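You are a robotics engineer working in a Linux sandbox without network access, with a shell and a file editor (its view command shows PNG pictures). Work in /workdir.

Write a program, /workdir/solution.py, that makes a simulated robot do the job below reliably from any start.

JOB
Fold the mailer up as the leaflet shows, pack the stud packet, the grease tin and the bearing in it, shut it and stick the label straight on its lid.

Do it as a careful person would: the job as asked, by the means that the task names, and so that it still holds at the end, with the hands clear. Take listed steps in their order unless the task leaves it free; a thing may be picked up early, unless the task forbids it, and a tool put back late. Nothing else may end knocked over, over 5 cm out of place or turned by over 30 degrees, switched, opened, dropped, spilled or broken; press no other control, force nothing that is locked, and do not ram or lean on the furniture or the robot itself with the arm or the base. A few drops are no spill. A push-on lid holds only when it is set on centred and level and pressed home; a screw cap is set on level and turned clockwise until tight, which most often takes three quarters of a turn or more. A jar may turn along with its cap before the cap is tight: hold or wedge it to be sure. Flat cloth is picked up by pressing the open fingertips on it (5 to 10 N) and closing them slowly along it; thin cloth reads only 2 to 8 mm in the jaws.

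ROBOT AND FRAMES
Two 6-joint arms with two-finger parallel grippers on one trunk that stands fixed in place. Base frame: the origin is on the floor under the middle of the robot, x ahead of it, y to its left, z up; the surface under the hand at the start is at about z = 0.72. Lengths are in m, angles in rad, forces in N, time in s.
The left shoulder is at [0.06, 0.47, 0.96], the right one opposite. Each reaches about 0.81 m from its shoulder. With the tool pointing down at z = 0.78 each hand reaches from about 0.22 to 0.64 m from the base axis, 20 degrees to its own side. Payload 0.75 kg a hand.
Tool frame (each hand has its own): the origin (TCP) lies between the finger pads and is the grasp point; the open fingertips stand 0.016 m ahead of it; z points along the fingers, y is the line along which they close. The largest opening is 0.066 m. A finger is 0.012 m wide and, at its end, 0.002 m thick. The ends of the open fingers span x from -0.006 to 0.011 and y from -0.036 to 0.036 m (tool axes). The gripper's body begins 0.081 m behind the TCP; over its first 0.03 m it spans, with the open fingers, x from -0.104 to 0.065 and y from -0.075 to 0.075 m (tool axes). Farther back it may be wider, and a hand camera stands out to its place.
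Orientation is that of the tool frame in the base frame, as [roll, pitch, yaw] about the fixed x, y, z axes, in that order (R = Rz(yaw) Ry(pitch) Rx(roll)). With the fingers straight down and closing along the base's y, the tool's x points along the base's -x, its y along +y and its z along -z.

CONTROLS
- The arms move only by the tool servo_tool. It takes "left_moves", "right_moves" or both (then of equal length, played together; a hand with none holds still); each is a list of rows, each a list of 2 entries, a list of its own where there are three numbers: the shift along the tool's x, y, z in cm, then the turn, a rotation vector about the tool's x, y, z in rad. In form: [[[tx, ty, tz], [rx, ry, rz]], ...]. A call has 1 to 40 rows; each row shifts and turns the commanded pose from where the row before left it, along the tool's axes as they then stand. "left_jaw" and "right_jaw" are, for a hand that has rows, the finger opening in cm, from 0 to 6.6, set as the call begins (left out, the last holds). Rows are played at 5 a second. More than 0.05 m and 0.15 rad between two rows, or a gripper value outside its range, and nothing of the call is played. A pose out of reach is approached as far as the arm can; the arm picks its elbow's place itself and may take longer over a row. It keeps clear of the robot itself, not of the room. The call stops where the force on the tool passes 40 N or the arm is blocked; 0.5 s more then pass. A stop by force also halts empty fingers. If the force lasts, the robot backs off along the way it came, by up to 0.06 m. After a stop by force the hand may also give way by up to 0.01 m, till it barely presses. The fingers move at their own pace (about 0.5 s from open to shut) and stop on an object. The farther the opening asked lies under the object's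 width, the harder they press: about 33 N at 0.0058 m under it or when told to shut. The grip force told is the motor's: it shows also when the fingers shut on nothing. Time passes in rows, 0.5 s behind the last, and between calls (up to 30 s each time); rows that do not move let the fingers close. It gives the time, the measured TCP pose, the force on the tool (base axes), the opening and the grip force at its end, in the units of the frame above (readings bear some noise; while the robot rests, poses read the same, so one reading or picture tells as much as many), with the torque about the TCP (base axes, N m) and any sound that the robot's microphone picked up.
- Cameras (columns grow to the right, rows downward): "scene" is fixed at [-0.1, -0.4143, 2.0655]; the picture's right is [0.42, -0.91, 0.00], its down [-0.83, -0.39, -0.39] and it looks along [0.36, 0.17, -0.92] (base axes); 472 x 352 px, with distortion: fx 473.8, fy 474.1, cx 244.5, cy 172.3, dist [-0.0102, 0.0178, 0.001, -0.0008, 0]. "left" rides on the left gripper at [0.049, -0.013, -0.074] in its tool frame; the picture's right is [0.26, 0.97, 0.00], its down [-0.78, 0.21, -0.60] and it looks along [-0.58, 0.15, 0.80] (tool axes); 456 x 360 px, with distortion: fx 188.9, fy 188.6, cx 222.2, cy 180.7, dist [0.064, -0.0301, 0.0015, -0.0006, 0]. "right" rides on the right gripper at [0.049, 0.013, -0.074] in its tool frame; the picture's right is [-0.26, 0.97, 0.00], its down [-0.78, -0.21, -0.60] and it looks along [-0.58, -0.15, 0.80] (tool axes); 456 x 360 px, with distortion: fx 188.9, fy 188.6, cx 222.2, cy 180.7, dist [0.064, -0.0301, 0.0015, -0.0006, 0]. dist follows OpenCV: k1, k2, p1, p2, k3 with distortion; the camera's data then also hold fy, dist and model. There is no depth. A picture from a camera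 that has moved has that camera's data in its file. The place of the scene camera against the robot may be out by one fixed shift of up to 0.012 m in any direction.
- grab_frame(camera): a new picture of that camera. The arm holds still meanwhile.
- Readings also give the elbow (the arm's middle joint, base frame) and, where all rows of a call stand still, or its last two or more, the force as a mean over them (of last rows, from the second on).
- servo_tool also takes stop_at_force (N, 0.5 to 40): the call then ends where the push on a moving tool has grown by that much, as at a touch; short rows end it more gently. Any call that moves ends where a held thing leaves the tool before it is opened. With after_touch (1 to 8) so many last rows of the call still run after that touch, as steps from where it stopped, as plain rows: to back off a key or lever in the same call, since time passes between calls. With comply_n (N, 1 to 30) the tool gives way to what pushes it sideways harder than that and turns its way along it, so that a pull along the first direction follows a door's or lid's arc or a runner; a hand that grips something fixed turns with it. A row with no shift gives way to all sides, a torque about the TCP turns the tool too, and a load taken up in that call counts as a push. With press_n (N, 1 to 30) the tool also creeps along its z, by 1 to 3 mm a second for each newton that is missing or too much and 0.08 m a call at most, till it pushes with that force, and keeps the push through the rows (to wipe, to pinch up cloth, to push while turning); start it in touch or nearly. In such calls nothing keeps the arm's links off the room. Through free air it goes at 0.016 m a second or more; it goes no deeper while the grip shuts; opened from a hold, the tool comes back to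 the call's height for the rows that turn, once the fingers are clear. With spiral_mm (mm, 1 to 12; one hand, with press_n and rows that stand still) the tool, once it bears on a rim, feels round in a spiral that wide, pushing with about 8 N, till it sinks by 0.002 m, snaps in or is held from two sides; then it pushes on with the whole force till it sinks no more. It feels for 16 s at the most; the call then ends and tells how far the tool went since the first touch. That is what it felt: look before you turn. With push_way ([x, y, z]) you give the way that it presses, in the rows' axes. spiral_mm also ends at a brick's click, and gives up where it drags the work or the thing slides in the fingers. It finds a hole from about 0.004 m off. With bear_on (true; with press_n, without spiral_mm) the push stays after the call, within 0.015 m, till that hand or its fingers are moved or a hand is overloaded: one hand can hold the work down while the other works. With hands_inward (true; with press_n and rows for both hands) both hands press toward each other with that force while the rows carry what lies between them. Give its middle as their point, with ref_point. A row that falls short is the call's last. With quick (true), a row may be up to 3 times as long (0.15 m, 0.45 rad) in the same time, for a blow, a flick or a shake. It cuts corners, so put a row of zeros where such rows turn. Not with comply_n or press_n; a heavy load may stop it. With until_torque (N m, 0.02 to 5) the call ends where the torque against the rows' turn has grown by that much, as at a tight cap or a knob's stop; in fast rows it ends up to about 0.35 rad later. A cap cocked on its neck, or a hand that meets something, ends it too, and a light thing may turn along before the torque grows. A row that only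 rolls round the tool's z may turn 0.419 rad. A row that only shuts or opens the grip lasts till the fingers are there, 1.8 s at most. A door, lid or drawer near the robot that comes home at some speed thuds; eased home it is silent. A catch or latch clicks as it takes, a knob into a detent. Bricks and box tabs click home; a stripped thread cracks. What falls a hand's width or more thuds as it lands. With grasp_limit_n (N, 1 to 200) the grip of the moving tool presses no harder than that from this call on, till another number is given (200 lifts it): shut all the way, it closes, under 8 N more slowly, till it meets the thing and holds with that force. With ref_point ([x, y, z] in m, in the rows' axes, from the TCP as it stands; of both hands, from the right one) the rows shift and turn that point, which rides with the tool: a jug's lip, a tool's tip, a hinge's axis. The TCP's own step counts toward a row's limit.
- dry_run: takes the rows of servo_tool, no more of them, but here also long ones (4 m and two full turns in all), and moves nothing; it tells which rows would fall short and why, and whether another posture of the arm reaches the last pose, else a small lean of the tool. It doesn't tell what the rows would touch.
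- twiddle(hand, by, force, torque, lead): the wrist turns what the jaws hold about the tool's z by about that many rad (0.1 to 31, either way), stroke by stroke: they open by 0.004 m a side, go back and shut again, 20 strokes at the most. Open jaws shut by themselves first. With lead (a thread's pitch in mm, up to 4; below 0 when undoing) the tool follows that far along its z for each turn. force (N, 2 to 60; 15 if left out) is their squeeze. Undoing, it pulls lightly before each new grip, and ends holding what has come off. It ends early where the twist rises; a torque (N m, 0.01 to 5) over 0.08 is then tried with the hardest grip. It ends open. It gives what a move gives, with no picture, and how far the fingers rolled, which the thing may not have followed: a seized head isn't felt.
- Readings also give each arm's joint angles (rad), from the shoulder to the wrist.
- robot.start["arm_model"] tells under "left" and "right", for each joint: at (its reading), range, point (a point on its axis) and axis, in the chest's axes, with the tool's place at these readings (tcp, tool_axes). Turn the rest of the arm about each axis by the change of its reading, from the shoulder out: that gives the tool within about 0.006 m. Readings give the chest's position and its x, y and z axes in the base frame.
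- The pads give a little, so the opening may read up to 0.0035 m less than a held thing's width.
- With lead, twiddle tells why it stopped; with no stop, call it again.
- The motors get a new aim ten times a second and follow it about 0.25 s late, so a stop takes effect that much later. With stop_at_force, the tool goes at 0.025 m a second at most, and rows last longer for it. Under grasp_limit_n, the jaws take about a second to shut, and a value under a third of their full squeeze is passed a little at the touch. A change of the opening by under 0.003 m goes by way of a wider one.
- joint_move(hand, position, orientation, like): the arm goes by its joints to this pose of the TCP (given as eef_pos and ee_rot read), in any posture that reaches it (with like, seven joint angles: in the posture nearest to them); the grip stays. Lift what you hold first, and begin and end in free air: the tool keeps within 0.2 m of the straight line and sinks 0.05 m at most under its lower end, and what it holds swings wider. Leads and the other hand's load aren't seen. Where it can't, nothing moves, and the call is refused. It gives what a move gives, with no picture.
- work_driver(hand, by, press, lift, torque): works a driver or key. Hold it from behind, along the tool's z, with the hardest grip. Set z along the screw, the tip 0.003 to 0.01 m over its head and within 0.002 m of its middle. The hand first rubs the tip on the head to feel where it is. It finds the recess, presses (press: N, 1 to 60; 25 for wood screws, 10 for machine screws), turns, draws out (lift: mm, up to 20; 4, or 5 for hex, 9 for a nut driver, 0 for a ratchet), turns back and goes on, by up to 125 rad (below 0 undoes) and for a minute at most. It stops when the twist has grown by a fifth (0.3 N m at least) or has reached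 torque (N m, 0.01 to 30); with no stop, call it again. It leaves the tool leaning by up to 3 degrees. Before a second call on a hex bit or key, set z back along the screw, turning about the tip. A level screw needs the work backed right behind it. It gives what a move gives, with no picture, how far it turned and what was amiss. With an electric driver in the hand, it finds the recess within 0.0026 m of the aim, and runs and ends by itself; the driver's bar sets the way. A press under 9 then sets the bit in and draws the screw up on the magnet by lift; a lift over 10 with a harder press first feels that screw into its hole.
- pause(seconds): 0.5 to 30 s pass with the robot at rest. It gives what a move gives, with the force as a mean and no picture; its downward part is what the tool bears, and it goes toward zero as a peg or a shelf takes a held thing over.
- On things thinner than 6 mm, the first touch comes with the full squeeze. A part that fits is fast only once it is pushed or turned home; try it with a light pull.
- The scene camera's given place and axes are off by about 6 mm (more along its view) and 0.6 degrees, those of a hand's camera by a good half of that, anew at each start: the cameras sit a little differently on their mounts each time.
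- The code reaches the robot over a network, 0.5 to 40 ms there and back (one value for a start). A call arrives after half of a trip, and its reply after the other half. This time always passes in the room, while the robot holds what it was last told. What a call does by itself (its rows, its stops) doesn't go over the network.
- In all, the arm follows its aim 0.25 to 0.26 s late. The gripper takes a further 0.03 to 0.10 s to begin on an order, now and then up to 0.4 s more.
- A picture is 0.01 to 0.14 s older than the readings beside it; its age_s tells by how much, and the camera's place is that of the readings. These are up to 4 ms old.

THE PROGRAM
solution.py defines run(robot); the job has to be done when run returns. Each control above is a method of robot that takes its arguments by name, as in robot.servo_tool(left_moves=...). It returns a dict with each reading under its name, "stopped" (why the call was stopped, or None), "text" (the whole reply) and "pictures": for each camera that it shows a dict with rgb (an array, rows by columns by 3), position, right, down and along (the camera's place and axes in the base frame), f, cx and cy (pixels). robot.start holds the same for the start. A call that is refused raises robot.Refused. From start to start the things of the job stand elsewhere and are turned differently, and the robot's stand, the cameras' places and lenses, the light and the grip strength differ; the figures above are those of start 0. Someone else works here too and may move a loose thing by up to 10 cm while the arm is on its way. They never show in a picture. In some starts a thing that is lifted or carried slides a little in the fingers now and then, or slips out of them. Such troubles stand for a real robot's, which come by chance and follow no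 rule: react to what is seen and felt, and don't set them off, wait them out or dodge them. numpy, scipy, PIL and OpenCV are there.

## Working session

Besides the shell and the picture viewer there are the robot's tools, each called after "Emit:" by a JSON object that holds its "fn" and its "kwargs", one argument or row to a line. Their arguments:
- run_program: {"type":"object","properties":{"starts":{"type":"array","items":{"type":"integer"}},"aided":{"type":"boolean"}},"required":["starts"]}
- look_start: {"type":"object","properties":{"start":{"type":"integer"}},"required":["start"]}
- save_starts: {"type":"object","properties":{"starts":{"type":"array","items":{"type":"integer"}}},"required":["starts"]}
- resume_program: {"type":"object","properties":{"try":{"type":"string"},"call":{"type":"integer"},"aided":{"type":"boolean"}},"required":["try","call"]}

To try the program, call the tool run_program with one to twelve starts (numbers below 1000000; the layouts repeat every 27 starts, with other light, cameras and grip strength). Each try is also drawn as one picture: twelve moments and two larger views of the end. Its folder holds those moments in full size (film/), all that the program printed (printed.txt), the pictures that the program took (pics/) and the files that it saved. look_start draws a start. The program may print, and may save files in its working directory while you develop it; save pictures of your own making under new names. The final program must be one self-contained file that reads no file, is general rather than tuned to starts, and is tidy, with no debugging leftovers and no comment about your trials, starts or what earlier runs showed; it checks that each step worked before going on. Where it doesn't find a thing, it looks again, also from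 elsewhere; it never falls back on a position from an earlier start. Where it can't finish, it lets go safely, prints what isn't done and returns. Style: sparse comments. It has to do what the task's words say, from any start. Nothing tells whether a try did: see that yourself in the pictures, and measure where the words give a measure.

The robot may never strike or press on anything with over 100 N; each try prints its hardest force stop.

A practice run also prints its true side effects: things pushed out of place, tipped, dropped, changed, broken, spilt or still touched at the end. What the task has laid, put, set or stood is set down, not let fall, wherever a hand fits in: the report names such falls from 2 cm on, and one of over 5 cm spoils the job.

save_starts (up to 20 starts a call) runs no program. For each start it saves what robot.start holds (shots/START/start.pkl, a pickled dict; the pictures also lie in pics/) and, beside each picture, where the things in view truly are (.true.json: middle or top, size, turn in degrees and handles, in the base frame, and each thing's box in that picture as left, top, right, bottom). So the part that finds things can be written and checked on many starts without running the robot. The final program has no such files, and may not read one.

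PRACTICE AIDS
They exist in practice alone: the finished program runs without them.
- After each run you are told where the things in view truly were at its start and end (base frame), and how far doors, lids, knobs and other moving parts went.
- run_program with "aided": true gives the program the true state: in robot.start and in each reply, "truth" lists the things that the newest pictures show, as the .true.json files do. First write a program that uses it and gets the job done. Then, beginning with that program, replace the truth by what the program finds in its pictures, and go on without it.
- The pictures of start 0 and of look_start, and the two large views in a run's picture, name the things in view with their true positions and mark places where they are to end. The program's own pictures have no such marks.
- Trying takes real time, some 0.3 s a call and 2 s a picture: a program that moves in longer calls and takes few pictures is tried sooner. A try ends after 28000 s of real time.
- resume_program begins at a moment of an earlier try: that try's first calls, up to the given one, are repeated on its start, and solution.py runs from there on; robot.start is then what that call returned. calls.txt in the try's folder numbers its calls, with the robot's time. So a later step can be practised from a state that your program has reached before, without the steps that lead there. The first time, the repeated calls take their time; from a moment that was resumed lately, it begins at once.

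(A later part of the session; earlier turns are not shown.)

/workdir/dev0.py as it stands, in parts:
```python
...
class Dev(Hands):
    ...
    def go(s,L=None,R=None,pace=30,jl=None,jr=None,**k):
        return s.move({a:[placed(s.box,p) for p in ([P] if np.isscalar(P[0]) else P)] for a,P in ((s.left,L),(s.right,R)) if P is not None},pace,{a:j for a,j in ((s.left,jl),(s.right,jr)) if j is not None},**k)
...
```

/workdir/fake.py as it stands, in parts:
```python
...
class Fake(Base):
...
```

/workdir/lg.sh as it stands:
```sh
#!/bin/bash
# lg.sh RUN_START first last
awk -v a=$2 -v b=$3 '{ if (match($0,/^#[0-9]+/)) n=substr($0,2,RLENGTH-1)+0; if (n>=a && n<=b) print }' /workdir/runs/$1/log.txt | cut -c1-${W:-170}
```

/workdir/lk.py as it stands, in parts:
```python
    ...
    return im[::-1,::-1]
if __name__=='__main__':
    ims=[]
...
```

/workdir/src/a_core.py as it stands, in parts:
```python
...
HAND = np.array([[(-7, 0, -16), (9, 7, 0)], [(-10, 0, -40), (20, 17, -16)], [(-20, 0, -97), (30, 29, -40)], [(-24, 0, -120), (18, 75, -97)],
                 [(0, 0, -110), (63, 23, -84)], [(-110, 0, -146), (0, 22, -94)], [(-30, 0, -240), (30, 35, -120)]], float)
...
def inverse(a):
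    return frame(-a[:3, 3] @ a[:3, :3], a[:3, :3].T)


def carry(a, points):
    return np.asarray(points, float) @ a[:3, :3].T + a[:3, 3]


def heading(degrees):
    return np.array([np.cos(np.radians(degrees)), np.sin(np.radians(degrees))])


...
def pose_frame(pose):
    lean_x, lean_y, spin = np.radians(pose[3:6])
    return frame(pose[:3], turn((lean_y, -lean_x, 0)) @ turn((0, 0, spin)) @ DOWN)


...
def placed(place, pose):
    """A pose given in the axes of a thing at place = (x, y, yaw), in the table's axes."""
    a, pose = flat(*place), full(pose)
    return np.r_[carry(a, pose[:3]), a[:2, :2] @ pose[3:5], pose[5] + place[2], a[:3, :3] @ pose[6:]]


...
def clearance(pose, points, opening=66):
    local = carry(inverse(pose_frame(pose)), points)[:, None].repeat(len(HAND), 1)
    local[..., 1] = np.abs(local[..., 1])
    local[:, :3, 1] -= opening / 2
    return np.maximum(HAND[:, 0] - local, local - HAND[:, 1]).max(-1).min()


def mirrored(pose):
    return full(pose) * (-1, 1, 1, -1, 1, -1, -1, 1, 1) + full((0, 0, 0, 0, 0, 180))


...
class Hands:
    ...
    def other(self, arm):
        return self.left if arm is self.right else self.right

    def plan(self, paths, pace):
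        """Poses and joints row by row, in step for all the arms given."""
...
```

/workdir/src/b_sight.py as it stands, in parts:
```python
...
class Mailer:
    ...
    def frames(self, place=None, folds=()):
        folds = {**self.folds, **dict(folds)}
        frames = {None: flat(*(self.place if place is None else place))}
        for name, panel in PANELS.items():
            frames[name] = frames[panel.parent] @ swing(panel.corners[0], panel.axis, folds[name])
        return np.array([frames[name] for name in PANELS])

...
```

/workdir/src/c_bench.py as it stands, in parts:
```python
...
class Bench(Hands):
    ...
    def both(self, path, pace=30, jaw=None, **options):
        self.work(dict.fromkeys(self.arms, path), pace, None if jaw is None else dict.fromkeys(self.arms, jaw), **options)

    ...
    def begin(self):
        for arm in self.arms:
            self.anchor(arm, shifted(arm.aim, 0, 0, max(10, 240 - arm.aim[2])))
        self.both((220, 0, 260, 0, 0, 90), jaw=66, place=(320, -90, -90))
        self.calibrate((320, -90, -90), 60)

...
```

```bash
cd /workdir && W=150 ./lg.sh 072_start20 244 312 | grep -v "^ck\|190 0 150\|^look" ; for s in 3 8 18 21 24; do echo == $s; grep -A8 -m1 "rfe" runs/072_start$s/out.txt | sed -E 's/ t[0-9]+ \([0-9. ]*\)//; s/ e\([^)]*\)//' | cut -c1-150 ; done
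```

```text
#245 L(-190 -40 70) e(0 2 -1) F(-2 2 2) R(45 -15 110) e(0 -1 0) F(5 -2 1) M(0 0 0) 
#246 R(45 -15 13) e(-1 0 0) F(1 0 2) M(0 0 0) 
#247 R(45 -15 4) e(-1 0 -2) F(4 -3 24) M(0 0 0) 
#248 L(-121 -73 18) e(0 0 -1) F(-4 -3 3) M(0 0 0) 
#249 L(-91 -23 32) e(3 0 0) F(-3 -2 2) M(0 0 0) fw=81 lfe=87 
#250 L(-53 -40 28) e(-12 22 2) F(-14 0 7) M(2 4 -2) fw=77 lfe=125 
#251 M(2 4 -3) 
#252 L(-154 -45 36) e(1 1 0) F(1 2 -3) M(2 4 -3) fw=68 lfe=71 
#253 L(-121 75 15) e(-3 6 -1) F(-4 -5 4) M(2 4 -3) lbe=-6 llw=0 
#254 L(-91 27 36) e(3 1 -1) F(0 5 -4) M(2 4 -3) bw=68 lbe=83 
#255 L(-53 44 29) e(1 3 1) F(-3 -4 4) M(2 4 -3) bw=60 lbe=144 
#256 M(2 4 -3) 
#257 L(-154 48 37) e(0 -1 -3) F(0 1 -4) M(2 4 -3) lbe=80 
#258 L(-190 0 90) e(2 3 0) F(2 3 -4) R(160 -15 110) e(1 1 -3) F(-4 3 -2) M(3 3 -3) 
#263 R(185 -22 10) e(1 1 -2) F(0 1 2) M(-1 -1 0) 
#264 R(185 -22 10) e(1 0 -2) F(-2 2 -2) M(-1 -1 0) 
#265 R(185 -22 10) e(0 -2 -1) F(-4 3 -3) M(-1 -1 0) 
#266 R(185 -22 10) e(-1 -1 0) F(0 0 -3) M(-1 -1 0) 
#267 R(185 -22 4) e(1 -2 -1) F(5 -3 11) M(-1 -1 0) 
#268 R(182 -22 3) e(5 -2 -1) F(9 -5 20) M(-1 -1 0) 
#269 R(182 -22 2) e(4 -1 -2) F(9 -5 22) M(-2 -2 1) 
#270 R(182 -22 2) e(0 0 -1) F(5 -2 19) o58 M(-2 -2 1) 
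#271 R(176 -22 20) e(1 0 -1) F(9 -3 19) o56 M(-2 -2 1) rfe=94 riw=35 rwt=2 
#272 R(179 -22 21) e(-1 1 1) F(-4 2 2) M(-4 -3 1) riw=12 rwt=-0 
#273 R(185 -22 63) e(0 1 -1) F(-4 3 -3) M(-4 -3 1) rfe=87 
#278 L(-70 3 75) e(1 -1 -1) F(-3 -3 2) M(0 -1 0) bw=62 fw=70 
#279 L(-70 3 60) e(1 0 -2) F(-3 -2 16) M(0 -1 0) lbe=82 
#280 L(-70 3 55) e(2 -1 1) F(-4 -5 22) o49 M(0 -1 0) bw=71 l=-0 
#284 L(-70 3 50) e(3 -4 2) F(-3 -7 25) o32 M(1 1 0) bw=85 lbe=82 lfe=70 
#288 L(-70 6 48) e(3 -7 1) F(-6 -10 25) o20 M(1 2 0) bw=90 fw=78 lfe=68 
#292 L(-70 11 48) e(5 -10 -1) F(-4 -10 23) o16 M(4 4 1) bw=93 fw=81 
#296 L(-70 15 48) e(5 -9 -1) F(-3 -8 22) o16 M(6 14 3) lbe=78 lfe=60 
#300 L(-70 20 48) e(5 -11 -1) F(-7 -9 24) o13 M(5 13 2) 
#301 R(190 -11 150) e(1 -1 -1) F(2 -4 0) M(5 13 2) 
#302 R(190 -11 150) e(1 0 -1) F(2 -4 1) M(5 14 2) 
#304 R(224 -5 10) e(1 1 -1) F(2 -4 1) o50 M(0 0 1) 
#305 R(224 -5 10) e(0 0 -3) F(-1 3 -3) o50 M(0 0 1) 
#306 R(224 -5 10) e(0 0 0) F(2 0 -3) o50 M(0 0 1) 
#307 R(212 -5 3) e(4 2 0) F(8 -5 3) o50 M(0 0 1) 
#308 R(114 -5 112) e(17 10 -2) F(12 -4 0) o50 M(-1 -1 -1)t2 lbe=80 low=2 riw=29 row=50 rwt=11 
#309 R(225 -5 60) e(0 -1 -1) F(-2 4 -3) o50 M(-1 0 -1) riw=15 rwt=1 
#310 R(189 -25 150) e(0 -3 0) F(0 0 -3) M(-1 0 -1) 
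#311 R(189 -25 150) e(0 -3 1) F(0 1 -3) M(-1 0 -1) 
== 3
look#253 (382 27 -90) fw 74? bw 65? rfe 87 rbe 85/92
look#271 (381 26 -90) lfe 93/103 lbe 90/98 llw -3
look#286 (380 27 -89) riw 12 lfe 93/102
look#292 (381 27 -90) fw 76 bw 74 rbe 90? lfe 97/102 lbe 95
look#296 (381 28 -90) fw 84 bw 84
look#300 (381 28 -90) lfe 95/102
look#308 (381 28 -91) row 28?
look#336 (377 31 -93) row 89/93 rwt 88 riw 91 lfe 93/102 llw 3
look#351 (374 26 -94) rfe 89 lfe 102? liw 11
== 8
look#261 (380 25 -90) fw 78? bw 67? rfe 83/88 rbe 85/98
look#279 (383 24 -91) fw 71? rbe 85/95 lfe 96/92 lbe 82/88
look#294 (379 29 -89) rbe 85/93 riw 11
look#300 (380 30 -89) fw 84 bw 68 rbe 93?
look#304 (380 30 -89) bw 74
look#308 (380 30 -89) bw 80
look#312 (376 32 -90)
look#316 (370 33 -91)
look#320 (360 35 -93)
== 18
look#245 (383 23 -90) fw 76? bw 66? rfe 86 rbe 87/103
look#263 (383 21 -91) fw 69? bw 61? rbe 87/100 lfe 96/99 lbe 82/88 llw -2
look#278 (380 24 -90) rbe 87/98 riw 12
look#284 (379 25 -90) fw 80 bw 71 rbe 98?
look#288 (380 26 -90) bw 80
look#292 (380 26 -90) fw 87 bw 87
look#299 (379 27 -90) row 29?
look#332 (373 27 -93) rbe 89/98 row 90/93 rwt 88 riw 92 lbe 73/84
look#347 (371 25 -93) lfe 98? lbe 73/83 liw 11
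== 21
look#242 (382 27 -91) fw 75? bw 65? rfe 87 rbe 86/93
look#260 (381 25 -91) lfe 93/99 lbe 90/98 llw -3
look#272 (379 26 -90) riw 11
look#278 (380 26 -90) fw 82 bw 74 rbe 91?
look#282 (381 27 -91) fw 88 bw 82
look#286 (380 27 -90)
look#290 (380 29 -91) riw 21? lfe 91/98 lbe 86/95
look#294 (380 29 -91) lfe 89/98 lbe 84/94
look#301 (377 32 -91) row 29? riw 14/18 lfe 86/99 lbe 81/94
== 24
look#243 (379 26 -90) fw 73? bw 65? rfe 87 rbe 85/88
look#261 (378 23 -90) lfe 92/98 lbe 89/92 llw -3
look#276 (375 25 -89) riw 11
look#282 (376 26 -89) fw 77 bw 72 lbe 94/90
look#286 (376 27 -90) fw 84 bw 81
look#290 (376 27 -90) fw 88 bw 87
look#300 (376 27 -90) row 30?
look#328 (371 31 -93) row 89 rwt 89 riw 90/93 lbe 89 llw 3
look#343 (370 24 -94) liw 12
```

```bash
cd /workdir && for s in 1 3 8 14 18 20 21 24; do echo == $s; grep -E "L\(-5[0-9] -[34][0-9] [23][0-9]\)|R\(5[0-9] -[34][0-9] [23][0-9]\)|L\(-5[0-9] [34][0-9] [23][0-9]\)" runs/072_start$s/log.txt | cut -c1-110; done; sed -n '/^PANELS/,/^class Shot/p' src/b_sight.py | head -50
```

```text
== 1
#270 R(53 -35 25) e(1 0 -2) F(5 -1 2) M(0 1 1) bw=86 fw=74 rfe=156 
#288 L(-53 -40 27) e(-10 21 3) F(-12 -1 7) M(4 4 -2) fw=77 lfe=128 
#293 L(-53 44 29) e(1 3 1) F(-2 -4 3) M(4 4 -2) bw=60 lbe=140 
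== 3
#241 R(53 -36 25) e(4 -1 -2) F(5 -2 3) M(0 1 0) bw=84 fw=74 rfe=154 
#259 L(-53 -40 28) e(2 -5 -1) F(-3 -3 3) M(1 0 0) bw=61 fw=69 lfe=166 
#264 L(-53 45 29) e(-1 3 1) F(-3 -3 4) M(1 0 0) bw=65 lbe=161 
== 8
#249 R(53 -35 25) e(7 4 -7) F(8 -3 3) M(1 0 0) bw=80 fw=79 rfe=148 
#267 L(-53 -38 27) e(3 -7 0) F(-3 -1 3) M(1 2 -1) bw=60 fw=69 lfe=171 
#272 L(-53 44 29) e(0 1 2) F(-3 -3 3) M(1 2 -1) lbe=146 
== 14
#227 R(53 -36 25) e(1 -3 -1) F(4 -2 2) M(1 1 0) bw=87 fw=72 rfe=158 
#245 L(-53 -40 28) e(-12 21 1) F(-12 0 8) M(3 3 -3) bw=70 fw=78 lfe=125 
#250 L(-53 43 29) e(0 2 1) F(-2 -3 3) M(3 4 -3) bw=59 lbe=140 
#263 L(-53 -43 28) e(1 -5 -2) F(-2 -3 3) M(0 0 0) lfe=167 
== 18
#233 R(53 -35 25) e(1 -2 -1) F(5 -2 3) M(-1 0 -1) bw=85 fw=75 rfe=155 
#251 L(-53 -40 27) e(-1 -6 -2) F(-3 -3 3) M(0 1 -2) bw=64 fw=67 lfe=171 
#256 L(-53 44 29) e(-3 0 1) F(-2 -3 4) M(0 1 -2) bw=61 lbe=147 
== 20
#232 R(53 -35 25) e(2 0 -3) F(5 -2 2) M(-1 0 1) bw=84 fw=73 rfe=154 
#250 L(-53 -40 28) e(-12 22 2) F(-14 0 7) M(2 4 -2) fw=77 lfe=125 
#255 L(-53 44 29) e(1 3 1) F(-3 -4 4) M(2 4 -3) bw=60 lbe=144 
== 21
#230 R(53 -35 25) e(1 -2 -2) F(5 -2 2) M(0 0 1) bw=85 fw=74 rfe=156 
#248 L(-53 -40 27) e(0 -5 -2) F(-2 -2 4) M(0 0 1) bw=61 fw=69 lfe=165 
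#253 L(-53 45 29) e(-2 2 1) F(-3 -3 3) M(0 0 1) bw=67 lbe=160 
== 24
#231 R(53 -36 25) e(2 -1 -1) F(5 -2 2) M(0 0 0) bw=86 fw=74 rfe=156 
#249 L(-53 -41 28) e(-1 -4 -3) F(-3 -2 3) M(0 0 0) bw=62 fw=68 lfe=164 
#254 L(-53 45 29) e(-3 4 0) F(-3 -2 3) M(0 0 0) bw=63 lbe=158 
PANELS = blank()


class Mailer:
    """Where the mailer lies and how far each hinge is folded."""

    def __init__(self, place):
        self.place = np.array(place, float)
        self.folds = dict.fromkeys(PANELS, 0.0)
        self.fixed = set()

    def fix(self, folds):
        self.folds.update(folds)
        self.fixed |= set(folds)

    def lifted(self, name):
        return dict(zip(PANELS, self.bodies()))[name][:, 2].max() > 9.5

    def frames(self, place=None, folds=()):
        folds = {**self.folds, **dict(folds)}
        frames = {None: flat(*(self.place if place is None else place))}
        for name, panel in PANELS.items():
            frames[name] = frames[panel.parent] @ swing(panel.corners[0], panel.axis, folds[name])
        return np.array([frames[name] for name in PANELS])

    def bodies(self, folds=()):
        return [carry(a, panel.body) for a, panel in zip(self.frames(folds=folds), PANELS.values())]

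    def hunt(self, shots, span, angle, step=8):
        """Try places all round and take the one at which the most card is seen."""
        inner = [carry(a, panel.points[::5] * 0.85 + panel.corners.mean(0) * 0.15) for a, panel in zip(self.frames((0, 0, 0)), PANELS.values())]
        shifts = grid(*[np.arange(-span, span + 1, step)] * 2).reshape(-1, 1, 3)
        best = -np.inf
        x, y, middle = self.place
        for yaw in middle + np.arange(-angle, angle + 1, step / 2):
            points = carry(flat(x, y, yaw), np.vstack(inner)) + shifts
            scores = sum(sample(shot.card, shot.project(points)).sum(1) for shot in shots) - np.abs(shifts).sum((1, 2)) / 100
            if scores.max() > best:
                best, self.place = scores.max(), shifts[scores.argmax(), 0] + (x, y, yaw)

    def gauge(self, shots, options):
        """Of these sets of hinge angles, take the one that suits the card in the pictures best."""
        def score(folds):
            bodies = self.bodies(folds)
            return sum((shot.card * shot.cover(bodies)).sum() for shot in shots) - sum(abs(folds[name] - self.folds[name]) for name in folds)
        self.folds.update(max(options, key=score))

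    def outline(self, shot, camera, width):
        """The silhouette as (panel, point, pixel at which it is seen, normal), and how much of it was missed."""
        mask, parts = shot.cover(self.bodies(), camera), []
```

```bash
cd /workdir && sed -n '1,/^def spot/p' src/b_sight.py | sed -n '1,250p'
```

```text
from a_core import *


def unit(vectors):
    return vectors / (np.linalg.norm(vectors, axis=-1, keepdims=True) + 1e-9)


def grid(xs, ys, z=0):
    x, y = np.meshgrid(xs, ys, indexing="ij")
    return np.dstack([x, y, np.full(x.shape, z)]).astype(float)


class Shot:
    """A picture, scaled so that the table reads (1, 1, 1), with the joint readings it was taken at."""

    def __init__(self, picture, arm=None):
        self.rgb = picture["rgb"].astype(np.float32)
        self.focal = np.array([picture["f"], picture.get("fy", picture["f"])])
        self.centre = np.array([picture["cx"], picture["cy"]])
        self.dist = np.array(picture.get("dist", np.zeros(5)), float)
        self.arm = arm
        self.given = camera_frame(picture)
        if arm:
            self.q = arm.solve(self.given @ inverse(arm.mount), arm.q, 0 * SPREAD)[0]
        table = self.rgb[self.cover([grid(np.linspace(200, 630, 9), np.linspace(-550, 450, 19))]) > 0]
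        table = table[table[:, 0] > 1.04 * table[:, 2]]
        self.rgb /= np.median(table[table[:, 0] > 0.65 * np.percentile(table[:, 0], 95)], 0) if len(table) > 500 else (160, 150, 125)
        card, other = card_or_other(self.rgb)[1:]
        self.card = card.astype(np.float32) - other

    def camera(self, errors=None):
        if not self.arm:
            return self.given
        errors = self.arm.errors if errors is None else errors
        return self.arm.tool(self.q, errors) @ nudge(errors[13:]) @ self.arm.mount

    def project(self, points, camera=None):
        x, y, z = np.moveaxis(carry(inverse(self.camera() if camera is None else camera), points), -1, 0)
        x, y = x / np.maximum(z, 1), y / np.maximum(z, 1)
        k1, k2, p1, p2, k3 = self.dist
        r = np.minimum(x * x + y * y, 2.7)
        k = 1 + r * (k1 + r * (k2 + r * k3)) + 2 * np.clip(p1 * y + p2 * x, -0.1, 0.1)
        return np.stack([x * k + p2 * r, y * k + p1 * r], -1) * self.focal + self.centre

    def cover(self, bodies, camera=None):
        """The pixels that these convex bodies cover."""
        camera = self.camera() if camera is None else camera
        mask = np.zeros(self.rgb.shape[:2], np.float32)
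        for body in bodies:
            pixels = self.project(body.reshape(-1, 3), camera)
            cv2.fillConvexPoly(mask, cv2.convexHull(np.int32(8 * pixels)), 1, shift=3)
        return mask

    def edges(self, pixels, normals, width, classify):
        """Search along each normal for the edge that classify(colours) = (level, inside, outside) describes."""
        steps = np.arange(-width - 5, width + 5.1, 0.5)
        level, inside, outside = classify(sample(self.rgb, pixels[:, None] + normals[:, None] * steps[:, None]))
        slope = gaussian_filter1d(level, 1.5, axis=1, order=1)
        fits = (np.roll(inside, 5, 1) | np.roll(inside, 10, 1)) & np.roll(outside, -5, 1) & (np.abs(steps) <= width)
        rows, best = np.arange(len(pixels)), np.argmax(slope * fits, 1).clip(1)
        before, peak, after = (slope[rows, best + k] for k in (-1, 0, 1))
        found = fits[rows, best] & (peak > 0.015) & (peak >= before) & (peak >= after)
        offset = steps[best] + found * (before - after) / 4 / np.minimum(before - 2 * peak + after, -1e-9)
        return found, pixels + normals * offset[:, None]


def sample(image, pixels):
    rows = np.float32(pixels.reshape(len(pixels), -1, 2).clip(-9, 9999))
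    return cv2.remap(image, rows, None, cv2.INTER_LINEAR).reshape(pixels.shape[:-1] + image.shape[2:])


def card_or_other(colours):
    red, blue = colours[..., 0], colours[..., 2]
    return red, blue > 1.9 * red + 0.05, (blue < 1.5 * red) & (red > 0.5)


def outline_points(corners, step):
    """Points along an outline and the way that it runs at each."""
    points, ways = [], []
    for a, b in zip(corners, np.roll(corners, -1, 0)):
        length = np.linalg.norm(b - a)
        count = int(length / step)
        points += [a + (b - a) * (k + 0.5) / count for k in range(count)]
        ways += [(b - a) / length] * count
    return np.array(points), np.array(ways)


class Panel:
    """A convex piece of the blank; its first two corners lie on its hinge."""

    def __init__(self, parent, corners, flip=(1, 1)):
        self.parent = parent
        self.corners = np.c_[np.array(corners) * flip, np.full(len(corners), 1.5)]
        self.axis = unit(self.corners[1] - self.corners[0]) * np.prod(flip)
        self.body = np.r_[self.corners - 1.5 * Z, self.corners + 1.5 * Z]
        self.points, self.ways = outline_points(self.corners, 5)


def blank():
    def strip(near, far, half, far_half):
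        return [(near, half), (near, -half), (far, -far_half), (far, far_half)]

    ear = [(85, 110), (85, 55), (131, 55), (131, 94), (107.4, 107.5)]
    wing = [(77, 204), (77, 114), (90, 116.8), (102.8, 125), (116.5, 139.2), (128, 156), (128, 185.6)]
    tuck = [(71.6, 212.7), (71.5, 247.4), (65.7, 259), (53.3, 265)]
    panels = {
        "base": Panel(None, strip(-88.2, 88.2, 51.5, 51.5)),
        "front": Panel("base", [(-85, 51.5), (85, 51.5), (85, 111.5), (-85, 111.5)], (1, -1)),
        "back": Panel("base", [(-85, 51.5), (85, 51.5), (85, 112.4), (-85, 112.4)]),
        "lid": Panel("back", [(-77, 112.4), (77, 112.4), (77, 212.7), (-77, 212.7)]),
        "tuck": Panel("lid", [(-71.6, 212.7)] + tuck + [(-u, v) for u, v in tuck[:0:-1]]),
    }
    for side in (1, -1):
        panels["front ear", side] = Panel("front", ear, (side, -1))
        panels["back ear", side] = Panel("back", ear, (side, 1))
        panels["wing", side] = Panel("lid", wing, (side, 1))
        panels["outer", side] = Panel("base", strip(88.2, 149.3, 52.3, 52.3), (side, 1))
        panels["top", side] = Panel(("outer", side), strip(149.3, 156.1, 48.4, 48.1), (side, 1))
        panels["inner", side] = Panel(("top", side), strip(156.1, 215, 48.1, 45), (side, 1))
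    return panels


PANELS = blank()


class Mailer:
    """Where the mailer lies and how far each hinge is folded."""

    def __init__(self, place):
        self.place = np.array(place, float)
        self.folds = dict.fromkeys(PANELS, 0.0)
        self.fixed = set()

    def fix(self, folds):
        self.folds.update(folds)
        self.fixed |= set(folds)

    def lifted(self, name):
        return dict(zip(PANELS, self.bodies()))[name][:, 2].max() > 9.5

    def frames(self, place=None, folds=()):
        folds = {**self.folds, **dict(folds)}
        frames = {None: flat(*(self.place if place is None else place))}
        for name, panel in PANELS.items():
            frames[name] = frames[panel.parent] @ swing(panel.corners[0], panel.axis, folds[name])
        return np.array([frames[name] for name in PANELS])

    def bodies(self, folds=()):
        return [carry(a, panel.body) for a, panel in zip(self.frames(folds=folds), PANELS.values())]

    def hunt(self, shots, span, angle, step=8):
        """Try places all round and take the one at which the most card is seen."""
        inner = [carry(a, panel.points[::5] * 0.85 + panel.corners.mean(0) * 0.15) for a, panel in zip(self.frames((0, 0, 0)), PANELS.values())]
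        shifts = grid(*[np.arange(-span, span + 1, step)] * 2).reshape(-1, 1, 3)
        best = -np.inf
        x, y, middle = self.place
        for yaw in middle + np.arange(-angle, angle + 1, step / 2):
            points = carry(flat(x, y, yaw), np.vstack(inner)) + shifts
            scores = sum(sample(shot.card, shot.project(points)).sum(1) for shot in shots) - np.abs(shifts).sum((1, 2)) / 100
            if scores.max() > best:
                best, self.place = scores.max(), shifts[scores.argmax(), 0] + (x, y, yaw)

    def gauge(self, shots, options):
        """Of these sets of hinge angles, take the one that suits the card in the pictures best."""
        def score(folds):
            bodies = self.bodies(folds)
            return sum((shot.card * shot.cover(bodies)).sum() for shot in shots) - sum(abs(folds[name] - self.folds[name]) for name in folds)
        self.folds.update(max(options, key=score))

    def outline(self, shot, camera, width):
        """The silhouette as (panel, point, pixel at which it is seen, normal), and how much of it was missed."""
        mask, parts = shot.cover(self.bodies(), camera), []
        for index, (a, panel) in enumerate(zip(self.frames(), PANELS.values())):
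            eye = inverse(a) @ camera
            pixels = shot.project(panel.points, eye)
            normals = unit(shot.project(panel.points + panel.ways, eye) - pixels)[:, ::-1] * (1, -1)
            normals *= np.sign(((pixels - shot.project(panel.points * 0.9 + panel.corners.mean(0) * 0.1, eye)) * normals).sum(1))[:, None]
            points = panel.points + 1.5 * Z * np.sign(((shot.project(panel.points + Z, eye) - pixels) * normals).sum(1))[:, None]
            parts.append((np.full(len(points), index), points, shot.project(points, eye), normals))
        panels, points, pixels, normals = map(np.concatenate, zip(*parts))
        free = (sample(mask, pixels + 2.5 * normals) + sample(mask, pixels + 5 * normals)) == 0
        found, seen = shot.edges(pixels, normals, width, card_or_other)
        missed = free & ~found & (sample(shot.card, pixels + 5 * normals) * sample(shot.card, pixels - 5 * normals) > 0.5)
        return [part[free & found] for part in (panels, points, seen, normals)], missed.sum()

    def fit(self, shots, names):
        """Refine the place and the hinges named. Tells the share of the silhouette that agrees."""
        guess = state = np.r_[self.place, [self.folds[name] for name in names]]
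        spread = np.r_[20, 20, 10, [10] * len(names)]
        cameras = [shot.camera() for shot in shots]

        def misfit(state):
            frames = self.frames(state[:3], zip(names, state[3:]))
            return np.concatenate([offsets(shot, camera, frames, seen) for shot, camera, (seen, _) in zip(shots, cameras, outlines)])

        for width in (14, 9, 5, 3):
            outlines = [self.outline(shot, camera, width) for shot, camera in zip(shots, cameras)]
            state = least_squares(lambda s: np.r_[softened(misfit(s), width / 4), 3 * (s - guess) / spread], state, max_nfev=8).x
            self.place = state[:3]
            self.folds.update(zip(names, state[3:]))
        misses = np.abs(misfit(state))
        return np.sum(misses < 2) / (len(misses) + sum(missed for _, missed in outlines) + 10)

    def sighting(self, shot, widths):
        """Where the camera stood against the mailer and a weight for it, or None where the outline doesn't fit."""
        first, frames, change = shot.camera(), self.frames(), np.zeros(6)
        spread = np.repeat([30, 0.1], 3)
        for width in widths:
            seen, missed = self.outline(shot, first @ nudge(change), width)
            fit = least_squares(lambda c: np.r_[softened(offsets(shot, first @ nudge(c), frames, seen), max(0.4, width / 6)), c / spread], change, x_scale=spread, max_nfev=15)
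            change = fit.x
        camera = first @ nudge(change)
        good = np.sum(np.abs(offsets(shot, camera, frames, seen)) < 1)
        if good < max(60, 0.75 * (len(seen[0]) + missed)):
            return None
        doubt = np.linalg.inv(fit.jac.T @ fit.jac) + np.diag(np.repeat([0.3, 0.001], 3) ** 2)
        return inverse(flat(*self.place)) @ camera, np.linalg.cholesky(np.linalg.inv(doubt)).T


def offsets(shot, camera, frames, outline):
    panels, points, seen, normals = outline
    world = np.einsum("nij,nj->ni", frames[panels, :3, :3], points) + frames[panels, :3, 3]
    return ((shot.project(world, camera) - seen) * normals).sum(1)


def softened(misses, scale):
    return np.sign(misses) * scale * np.sqrt(np.log1p((misses / scale) ** 2))


def green(colours):
    over_red, under_blue = np.moveaxis(np.diff(colours), -1, 0)
    return (over_red > np.minimum(0.03 + colours[..., 0] / 4, 0.12)) & (over_red > under_blue)


def orange(colours):
    return colours[..., 0] > 1.6 * colours[..., 2] + 0.08


def white(colours):
    red, blue = colours[..., 0], colours[..., 2]
    return cv2.morphologyEx(np.uint8((blue > 1.08 * red) & (blue < 1.5 * red) & (blue > 0.62)), cv2.MORPH_CLOSE, np.ones((5, 5)))


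def slate(colours):
    red, blue = colours[..., 0], colours[..., 2]
    return (blue > 1.2 * red) & (blue < 2.2 * red) & (red < 0.62 * cv2.dilate(red, np.ones((45, 45))))


def grooves(colours):
    return cv2.morphologyEx(np.log(colours.sum(-1) + 0.2), cv2.MORPH_BLACKHAT, np.ones((5, 5))) > 0.13
```

```bash
cd /workdir && cat > t_ear.py <<'E'
from fake import *
import a_core
def upper(pose,pts,op=0):
    local=carry(inverse(pose_frame(pose)),pts)[:,None].repeat(4,1); local[...,1]=np.abs(local[...,1]); H=HAND[3:]
    return np.maximum(H[:,0]-local,local-H[:,1]).max(-1).min()
def card(m): 
    return np.vstack([carry(a,p.points*k+(1-k)*p.corners.mean(0)) for a,p in zip(m.frames(),PANELS.values()) for k in (1,.7,.4)])
def handpts(pose):
    P=[np.array(list(product(*[np.linspace(a,b,6) for a,b in zip(*box)])))*(1,s,1) for box in HAND for s in (1,-1)]
    return carry(pose_frame(pose),np.vstack(P))
if __name__=='__main__':
  g=Fake(20); g.begin(); m=g.mailer; m.place=np.array([384,27,-90.]); m.folds.update(front=74)
  for arm in g.arms:
   for spin in (90,75,60,45,30,0,120,150,180):
    out=[]
    for back in (58,66,76):
     m.folds['back']=back; pts=card(m); end=-1
     cos, sin = heading(74); root, inward = np.array([85, end * (51.5 + 22 * cos), 1.5 + 22 * sin]), np.array([0, -end * sin, cos])
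     def finger(angle, radius=36, behind=6, force=0):
            along, ahead = (np.array([U, inward]).T @ heading(a) for a in (angle, angle + 90))
            yaw = -end * np.interp(angle, (60, 160), (0, 18))
            return np.r_[root + along * radius - ahead * behind, -58 * heading(yaw), spin + yaw, ahead * force]
     W=lambda a,p:placed(m.place,p if a is g.right else mirrored(p))
     P=[W(arm,finger(a)) for a in range(0,161,10)]
     out.append(round(min(upper(p,pts) for p in P)))
    g.both(WATCH); g.go(arm,(190,-20,100,-50,0,120))
    H=handpts(W(g.other(arm),(45, -15, 4, -10, 5, 270)))
    try: q=np.degrees([x[1] for x in g.plan({arm:P},30)[arm]]); s=f'q4 {q[:,4].min():.0f} q5 {np.abs(q[:,5]).max():.0f}'
    except Failed: s='no'
    print(arm.name,spin,out,'stand',round(min(clearance(p,STAND,0) for p in P)),'other',round(min(clearance(p,H,0) for p in P)),'low',round(min(handpts(p)[:,2].min() for p in P)),s)
E
python3 t_ear.py
```

```text
left 90 [0, -9, -11] stand 81 other 46 low 9 q4 48 q5 80
left 75 [-1, -4, -2] stand 63 other 52 low 6 q4 48 q5 77
left 60 [-2, -2, -2] stand 57 other 51 low 7 q4 48 q5 76
left 45 [1, -1, -2] stand 56 other 37 low -8 q4 48 q5 75
left 30 [-5, -5, -5] stand 51 other 38 low -19 q4 48 q5 75
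left 0 [-10, -10, -10] stand 69 other 45 low -22 q4 48 q5 74
left 120 [11, 7, -8] stand 57 other 43 low 8 q4 48 q5 108
left 150 [9, 9, 8] stand 51 other 53 low 8 q4 48 q5 138
left 180 [12, 12, 9] stand 69 other 46 low 12 q4 48 q5 168
right 90 [0, -9, -11] stand 81 other 46 low 9 q4 44 q5 76
right 75 [-1, -4, -2] stand 63 other 52 low 6 q4 44 q5 73
right 60 [-2, -2, -2] stand 58 other 51 low 7 q4 44 q5 72
right 45 [1, -1, -2] stand 56 other 37 low -8 q4 44 q5 72
right 30 [-5, -5, -5] stand 52 other 38 low -19 q4 44 q5 71
right 0 [-10, -10, -10] stand 69 other 45 low -22 q4 44 q5 70
right 120 [11, 7, -8] stand 57 other 43 low 8 q4 44 q5 103
right 150 [9, 9, 8] stand 51 other 53 low 8 q4 44 q5 133
right 180 [12, 12, 9] stand 69 other 46 low 12 q4 44 q5 163
```

```bash
cd /workdir && W=130 ./lg.sh 072_start8 294 350 | grep -v "^ck\|1[89][0-9] -*[0-9]* 150\|^look" | head -32; echo; W=130 ./lg.sh 072_start21 272 296 | grep -v "^ck\|1[89][0-9] -*[0-9]* 150\|^look"; echo;  W=130 ./lg.sh 072_start14 285 367 | grep -v "^ck\|1[89][0-9] -*[0-9]* [12][25]0\|^look" | head -40
```

```text
#295 L(-70 3 75) e(0 -3 3) F(-4 -4 2) M(0 -1 0) fw=72 
#296 L(-70 3 60) e(2 0 0) F(-1 2 15) M(0 -1 0) fw=75 lfe=101 
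#297 L(-70 3 55) e(2 0 2) F(-2 -2 21) o49 M(0 -1 0) bw=68 fw=83 
#301 L(-70 1 52) e(3 0 3) F(-3 -5 23) o37 M(0 -2 0) bw=74 fw=86 lbe=84 
#305 L(-70 -3 49) e(3 2 4) F(2 5 20) o29 M(1 -2 0) bw=80 fw=89 
#309 L(-70 -7 48) e(1 4 4) F(5 6 12) o24 M(0 -5 -1) bw=83 fw=91 lbe=81 
#313 L(-70 -11 48) e(0 6 4) F(4 8 11) o24 M(0 -7 -1) 
#317 L(-70 -14 48) e(-2 8 3) F(3 8 12) o24 M(-1 -10 -2) lbe=76 lfe=97 
#321 R(224 -5 10) e(1 -3 -5) F(3 -2 3) o50 M(1 -2 0) 
#322 R(224 -5 10) e(0 1 -3) F(-1 2 -2) o50 M(1 -2 0) 
#323 R(224 -5 10) e(0 -1 -1) F(-2 2 -4) o50 M(1 -2 0) 
#324 R(212 -5 3) e(4 -1 -2) F(12 -5 6) o50 M(0 -2 0) 
#325 R(114 -5 112) e(-1 -2 -1) F(6 -4 0) o50 M(0 -4 0) riw=26 row=64 rwt=9 
#326 R(225 -5 60) e(-1 -1 -2) F(-3 3 -3) o50 M(0 -4 -1) riw=14 rwt=1 
#330 R(248 -15 45) e(-1 -1 -3) F(-1 1 1) M(1 -2 0) 
#331 R(99 -14 103) e(-2 -3 -4) F(6 -2 1) M(1 -3 0) rfe=90 riw=26 row=90 rwt=10 
#332 R(105 -15 66) e(0 -3 -9) F(5 0 8) M(1 -3 0) rbe=90 riw=34 row=86 rwt=81 
#333 R(103 -15 58) e(4 -5 -12) F(2 -2 4) M(1 -3 0) riw=79 row=88 
#334 R(103 -15 45) e(5 -4 -9) F(-3 -1 4) M(1 -3 0) riw=85 
#335 R(105 -15 28) e(1 -2 -2) F(-6 0 6) M(1 -3 0) 
#336 R(101 -15 28) e(0 -4 -1) F(3 -1 2) M(1 -3 0) riw=80 
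#337 R(96 -15 28) e(-2 -4 0) F(4 -3 1) o56 M(1 -3 0) riw=77 
#338 R(91 -15 28) e(-2 -4 -1) F(4 -2 2) o46 M(1 -3 0) 
#339 R(86 -15 28) e(-2 -4 -1) F(4 -3 2) o36 M(1 -3 0) 
#340 R(81 -15 28) e(-2 -4 -1) F(4 -2 2) o26 M(1 -3 0) 
#341 R(80 -15 28) e(1 -3 -1) F(7 -3 4) o8 M(-4 -3 0) lbe=82 lfe=104 riw=112 row=90 rwt=68 
#342 R(82 -15 28) e(-3 -3 0) F(-9 2 1) o11 M(-4 -3 0) riw=120 rwt=58 
#343 R(85 -15 28) e(-2 -3 -1) F(9 -2 8) o9 M(-1 -4 1) riw=105 rwt=75 
#344 R(85 -15 28) e(-4 -5 -1) F(14 -5 10) o11 M(-4 -4 0) lbe=87 lfe=109 riw=101 rwt=80 click
#345 R(84 -15 28) e(1 0 -4) F(-5 2 -2) o30 M(-4 -6 -1) 
#346 R(170 -25 140) e(0 -2 -5) F(-5 3 -2) o30 M(-4 -6 -1) 
#347 R(72 0 78) e(1 0 -5) F(4 -3 3) o20 M(-4 -6 -1) 

#273 L(-70 3 75) e(1 -4 0) F(-3 -2 2) M(0 0 0) l=0 
#274 L(-70 3 60) e(2 -1 0) F(-1 -1 14) M(0 0 0) fw=73 
#275 L(-70 3 55) e(2 -1 3) F(0 0 19) o49 M(0 0 0) bw=74 fw=82 
#279 L(-70 1 51) e(2 -2 4) F(-4 -4 23) o35 M(0 -1 0) bw=82 fw=88 
#283 L(-70 -1 50) e(4 0 5) F(1 3 21) o37 M(1 -2 1) lbe=92 lfe=95 
#287 L(-70 -3 50) e(1 2 4) F(4 6 14) o32 M(2 -1 0)t1 lbe=87 lfe=92 low=2 
#291 L(-70 -5 50) e(0 4 4) F(4 8 13) o32 M(2 -1 1)t2 lbe=85 lfe=90 
#295 R(224 -5 10) e(0 0 1) F(0 -3 2) o50 M(3 -2 1)t2 lbe=83 lfe=88 
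#296 R(212 -5 3) e(4 1 -1) F(10 -3 4) o50 M(2 -2 1) riw=17 rwt=2 

#286 L(-70 3 75) e(0 -1 -1) F(-2 -3 2) M(0 0 0) 
#287 L(-70 3 60) e(-1 4 -1) F(-1 1 14) M(0 -2 0) fw=75 
#288 L(-70 3 55) e(-1 3 2) F(-3 -3 21) o50 M(0 -2 0) bw=70 fw=77 lbe=79 
#292 L(-70 3 50) e(2 2 4) F(1 1 23) o32 M(1 0 0) bw=81 lbe=82 
#296 L(-70 4 48) e(1 -2 2) F(-5 -6 24) o19 M(1 0 0) bw=92 fw=79 lbe=80 
#300 L(-70 9 48) e(3 -8 1) F(-5 -9 24) o16 M(1 -1 0) lbe=84 lfe=94 
#304 L(-70 15 48) e(5 -9 1) F(-3 -8 23) o12 M(1 4 0) 
#308 L(-70 21 48) e(5 -11 1) F(-6 -10 25) o9 M(2 6 0) 
#312 R(224 -5 10) e(1 -2 -1) F(2 -3 2) o50 M(1 0 0) 
#313 R(224 -5 10) e(-1 1 -1) F(2 -4 2) o50 M(1 0 0) 
#314 R(224 -5 10) e(1 1 -1) F(-2 4 -3) o50 M(1 0 0) 
#315 R(212 -5 3) e(5 1 -1) F(10 -4 2) o50 M(1 0 -1) 
#316 R(114 -5 112) e(14 7 -4) F(14 -5 0) o50 M(-4 4 -2)t1 llw=1 riw=26 row=52 rwt=10 
#317 R(225 -5 60) e(0 0 0) F(-2 4 -3) o50 M(-4 4 -2) riw=13 rwt=1 
#321 R(248 -15 45) e(1 -2 1) F(0 1 2) M(1 0 1) 
#322 R(99 -14 103) e(-2 -3 2) F(5 -2 1) M(-44 8 -6) bw=80 fw=72 lbe=78 lfe=139 riw=25 row=65 rwt=9 
#323 R(105 -15 66) e(2 -11 -14) F(6 -2 2) M(-67 2 -3) bw=76 riw=22 row=62 rwt=7 
#324 R(103 -15 58) e(12 -5 -17) F(4 -2 2) M(-83 2 -1) bw=73 row=54 
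#325 R(103 -15 45) e(14 0 -11) F(0 0 2) M(-110 4 0)t1 bw=71 lfe=120 riw=16 row=44 rwt=3 
#326 R(105 -15 28) e(12 4 -6) F(1 0 4) M(-114 4 1) lfe=124 riw=18 row=40 
#327 R(101 -15 28) e(2 1 1) F(5 -1 2) M(-114 3 1) riw=20 row=44 rwt=6 
#328 R(96 -15 28) e(0 0 1) F(6 -3 2) o56 M(-114 2 0) 
#329 R(91 -15 28) e(-1 0 1) F(7 -2 3) o45 M(-114 2 0) 
#330 R(86 -15 28) e(0 0 1) F(6 -3 4) o36 M(-114 2 0) 
#331 R(81 -15 28) e(-1 1 2) F(7 -2 3) o26 M(-114 2 0) 
#332 R(80 -15 28) e(0 0 0) F(6 -2 2) M(-114 2 1) riw=15 row=42 rwt=3 
#333 R(82 -15 28) e(0 1 -1) F(-4 2 -2) M(-113 2 1) lfe=121 row=35 
#334 R(85 -15 28) e(-2 0 0) F(8 -1 4) M(-117 0 2) lfe=124 riw=36 row=19 rwt=13 
#335 R(85 -15 28) e(-7 -9 -3) F(7 -1 3) M(-118 -4 1) bw=67 lfe=119 riw=57 row=11 
#336 R(82 -15 28) e(1 0 -2) F(-4 3 -2) o26 M(-117 -3 3) lfe=116 riw=44 row=30 rwt=4 
#337 R(80 -15 28) e(-1 0 1) F(5 -2 2) M(-117 -4 3) riw=37 rwt=1 
#338 R(82 -15 28) e(0 0 -1) F(-5 2 -3) M(-117 -4 3) riw=35 
#339 R(85 -15 28) e(-5 -8 -1) F(5 -1 2) M(-116 -5 3) riw=40 
#340 R(85 -15 28) e(-8 -12 -3) F(6 -2 2) M(-116 -6 2) bw=66 lfe=113 riw=55 row=24 rwt=5 
#341 R(82 -15 28) e(1 0 -1) F(-5 2 -1) o26 M(-116 -5 4) fw=70 lfe=110 riw=43 row=32 rwt=3 
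#342 R(80 -15 28) e(0 0 2) F(6 -2 2) M(-116 -5 4) riw=36 row=29 rwt=1 
#343 R(82 -15 28) e(1 0 0) F(-5 3 -1) M(-116 -6 4) 
#344 R(85 -15 28) e(-5 -7 -2) F(5 -3 1) M(-116 -6 4) riw=40 
#345 R(85 -15 28) e(-8 -11 -3) F(6 -2 3) M(-116 -7 4) lfe=108 riw=55 row=25 rwt=5 
#346 R(82 -15 28) e(0 0 -2) F(-6 2 -3) o26 M(-115 -6 5) lfe=104 riw=46 row=31 
```

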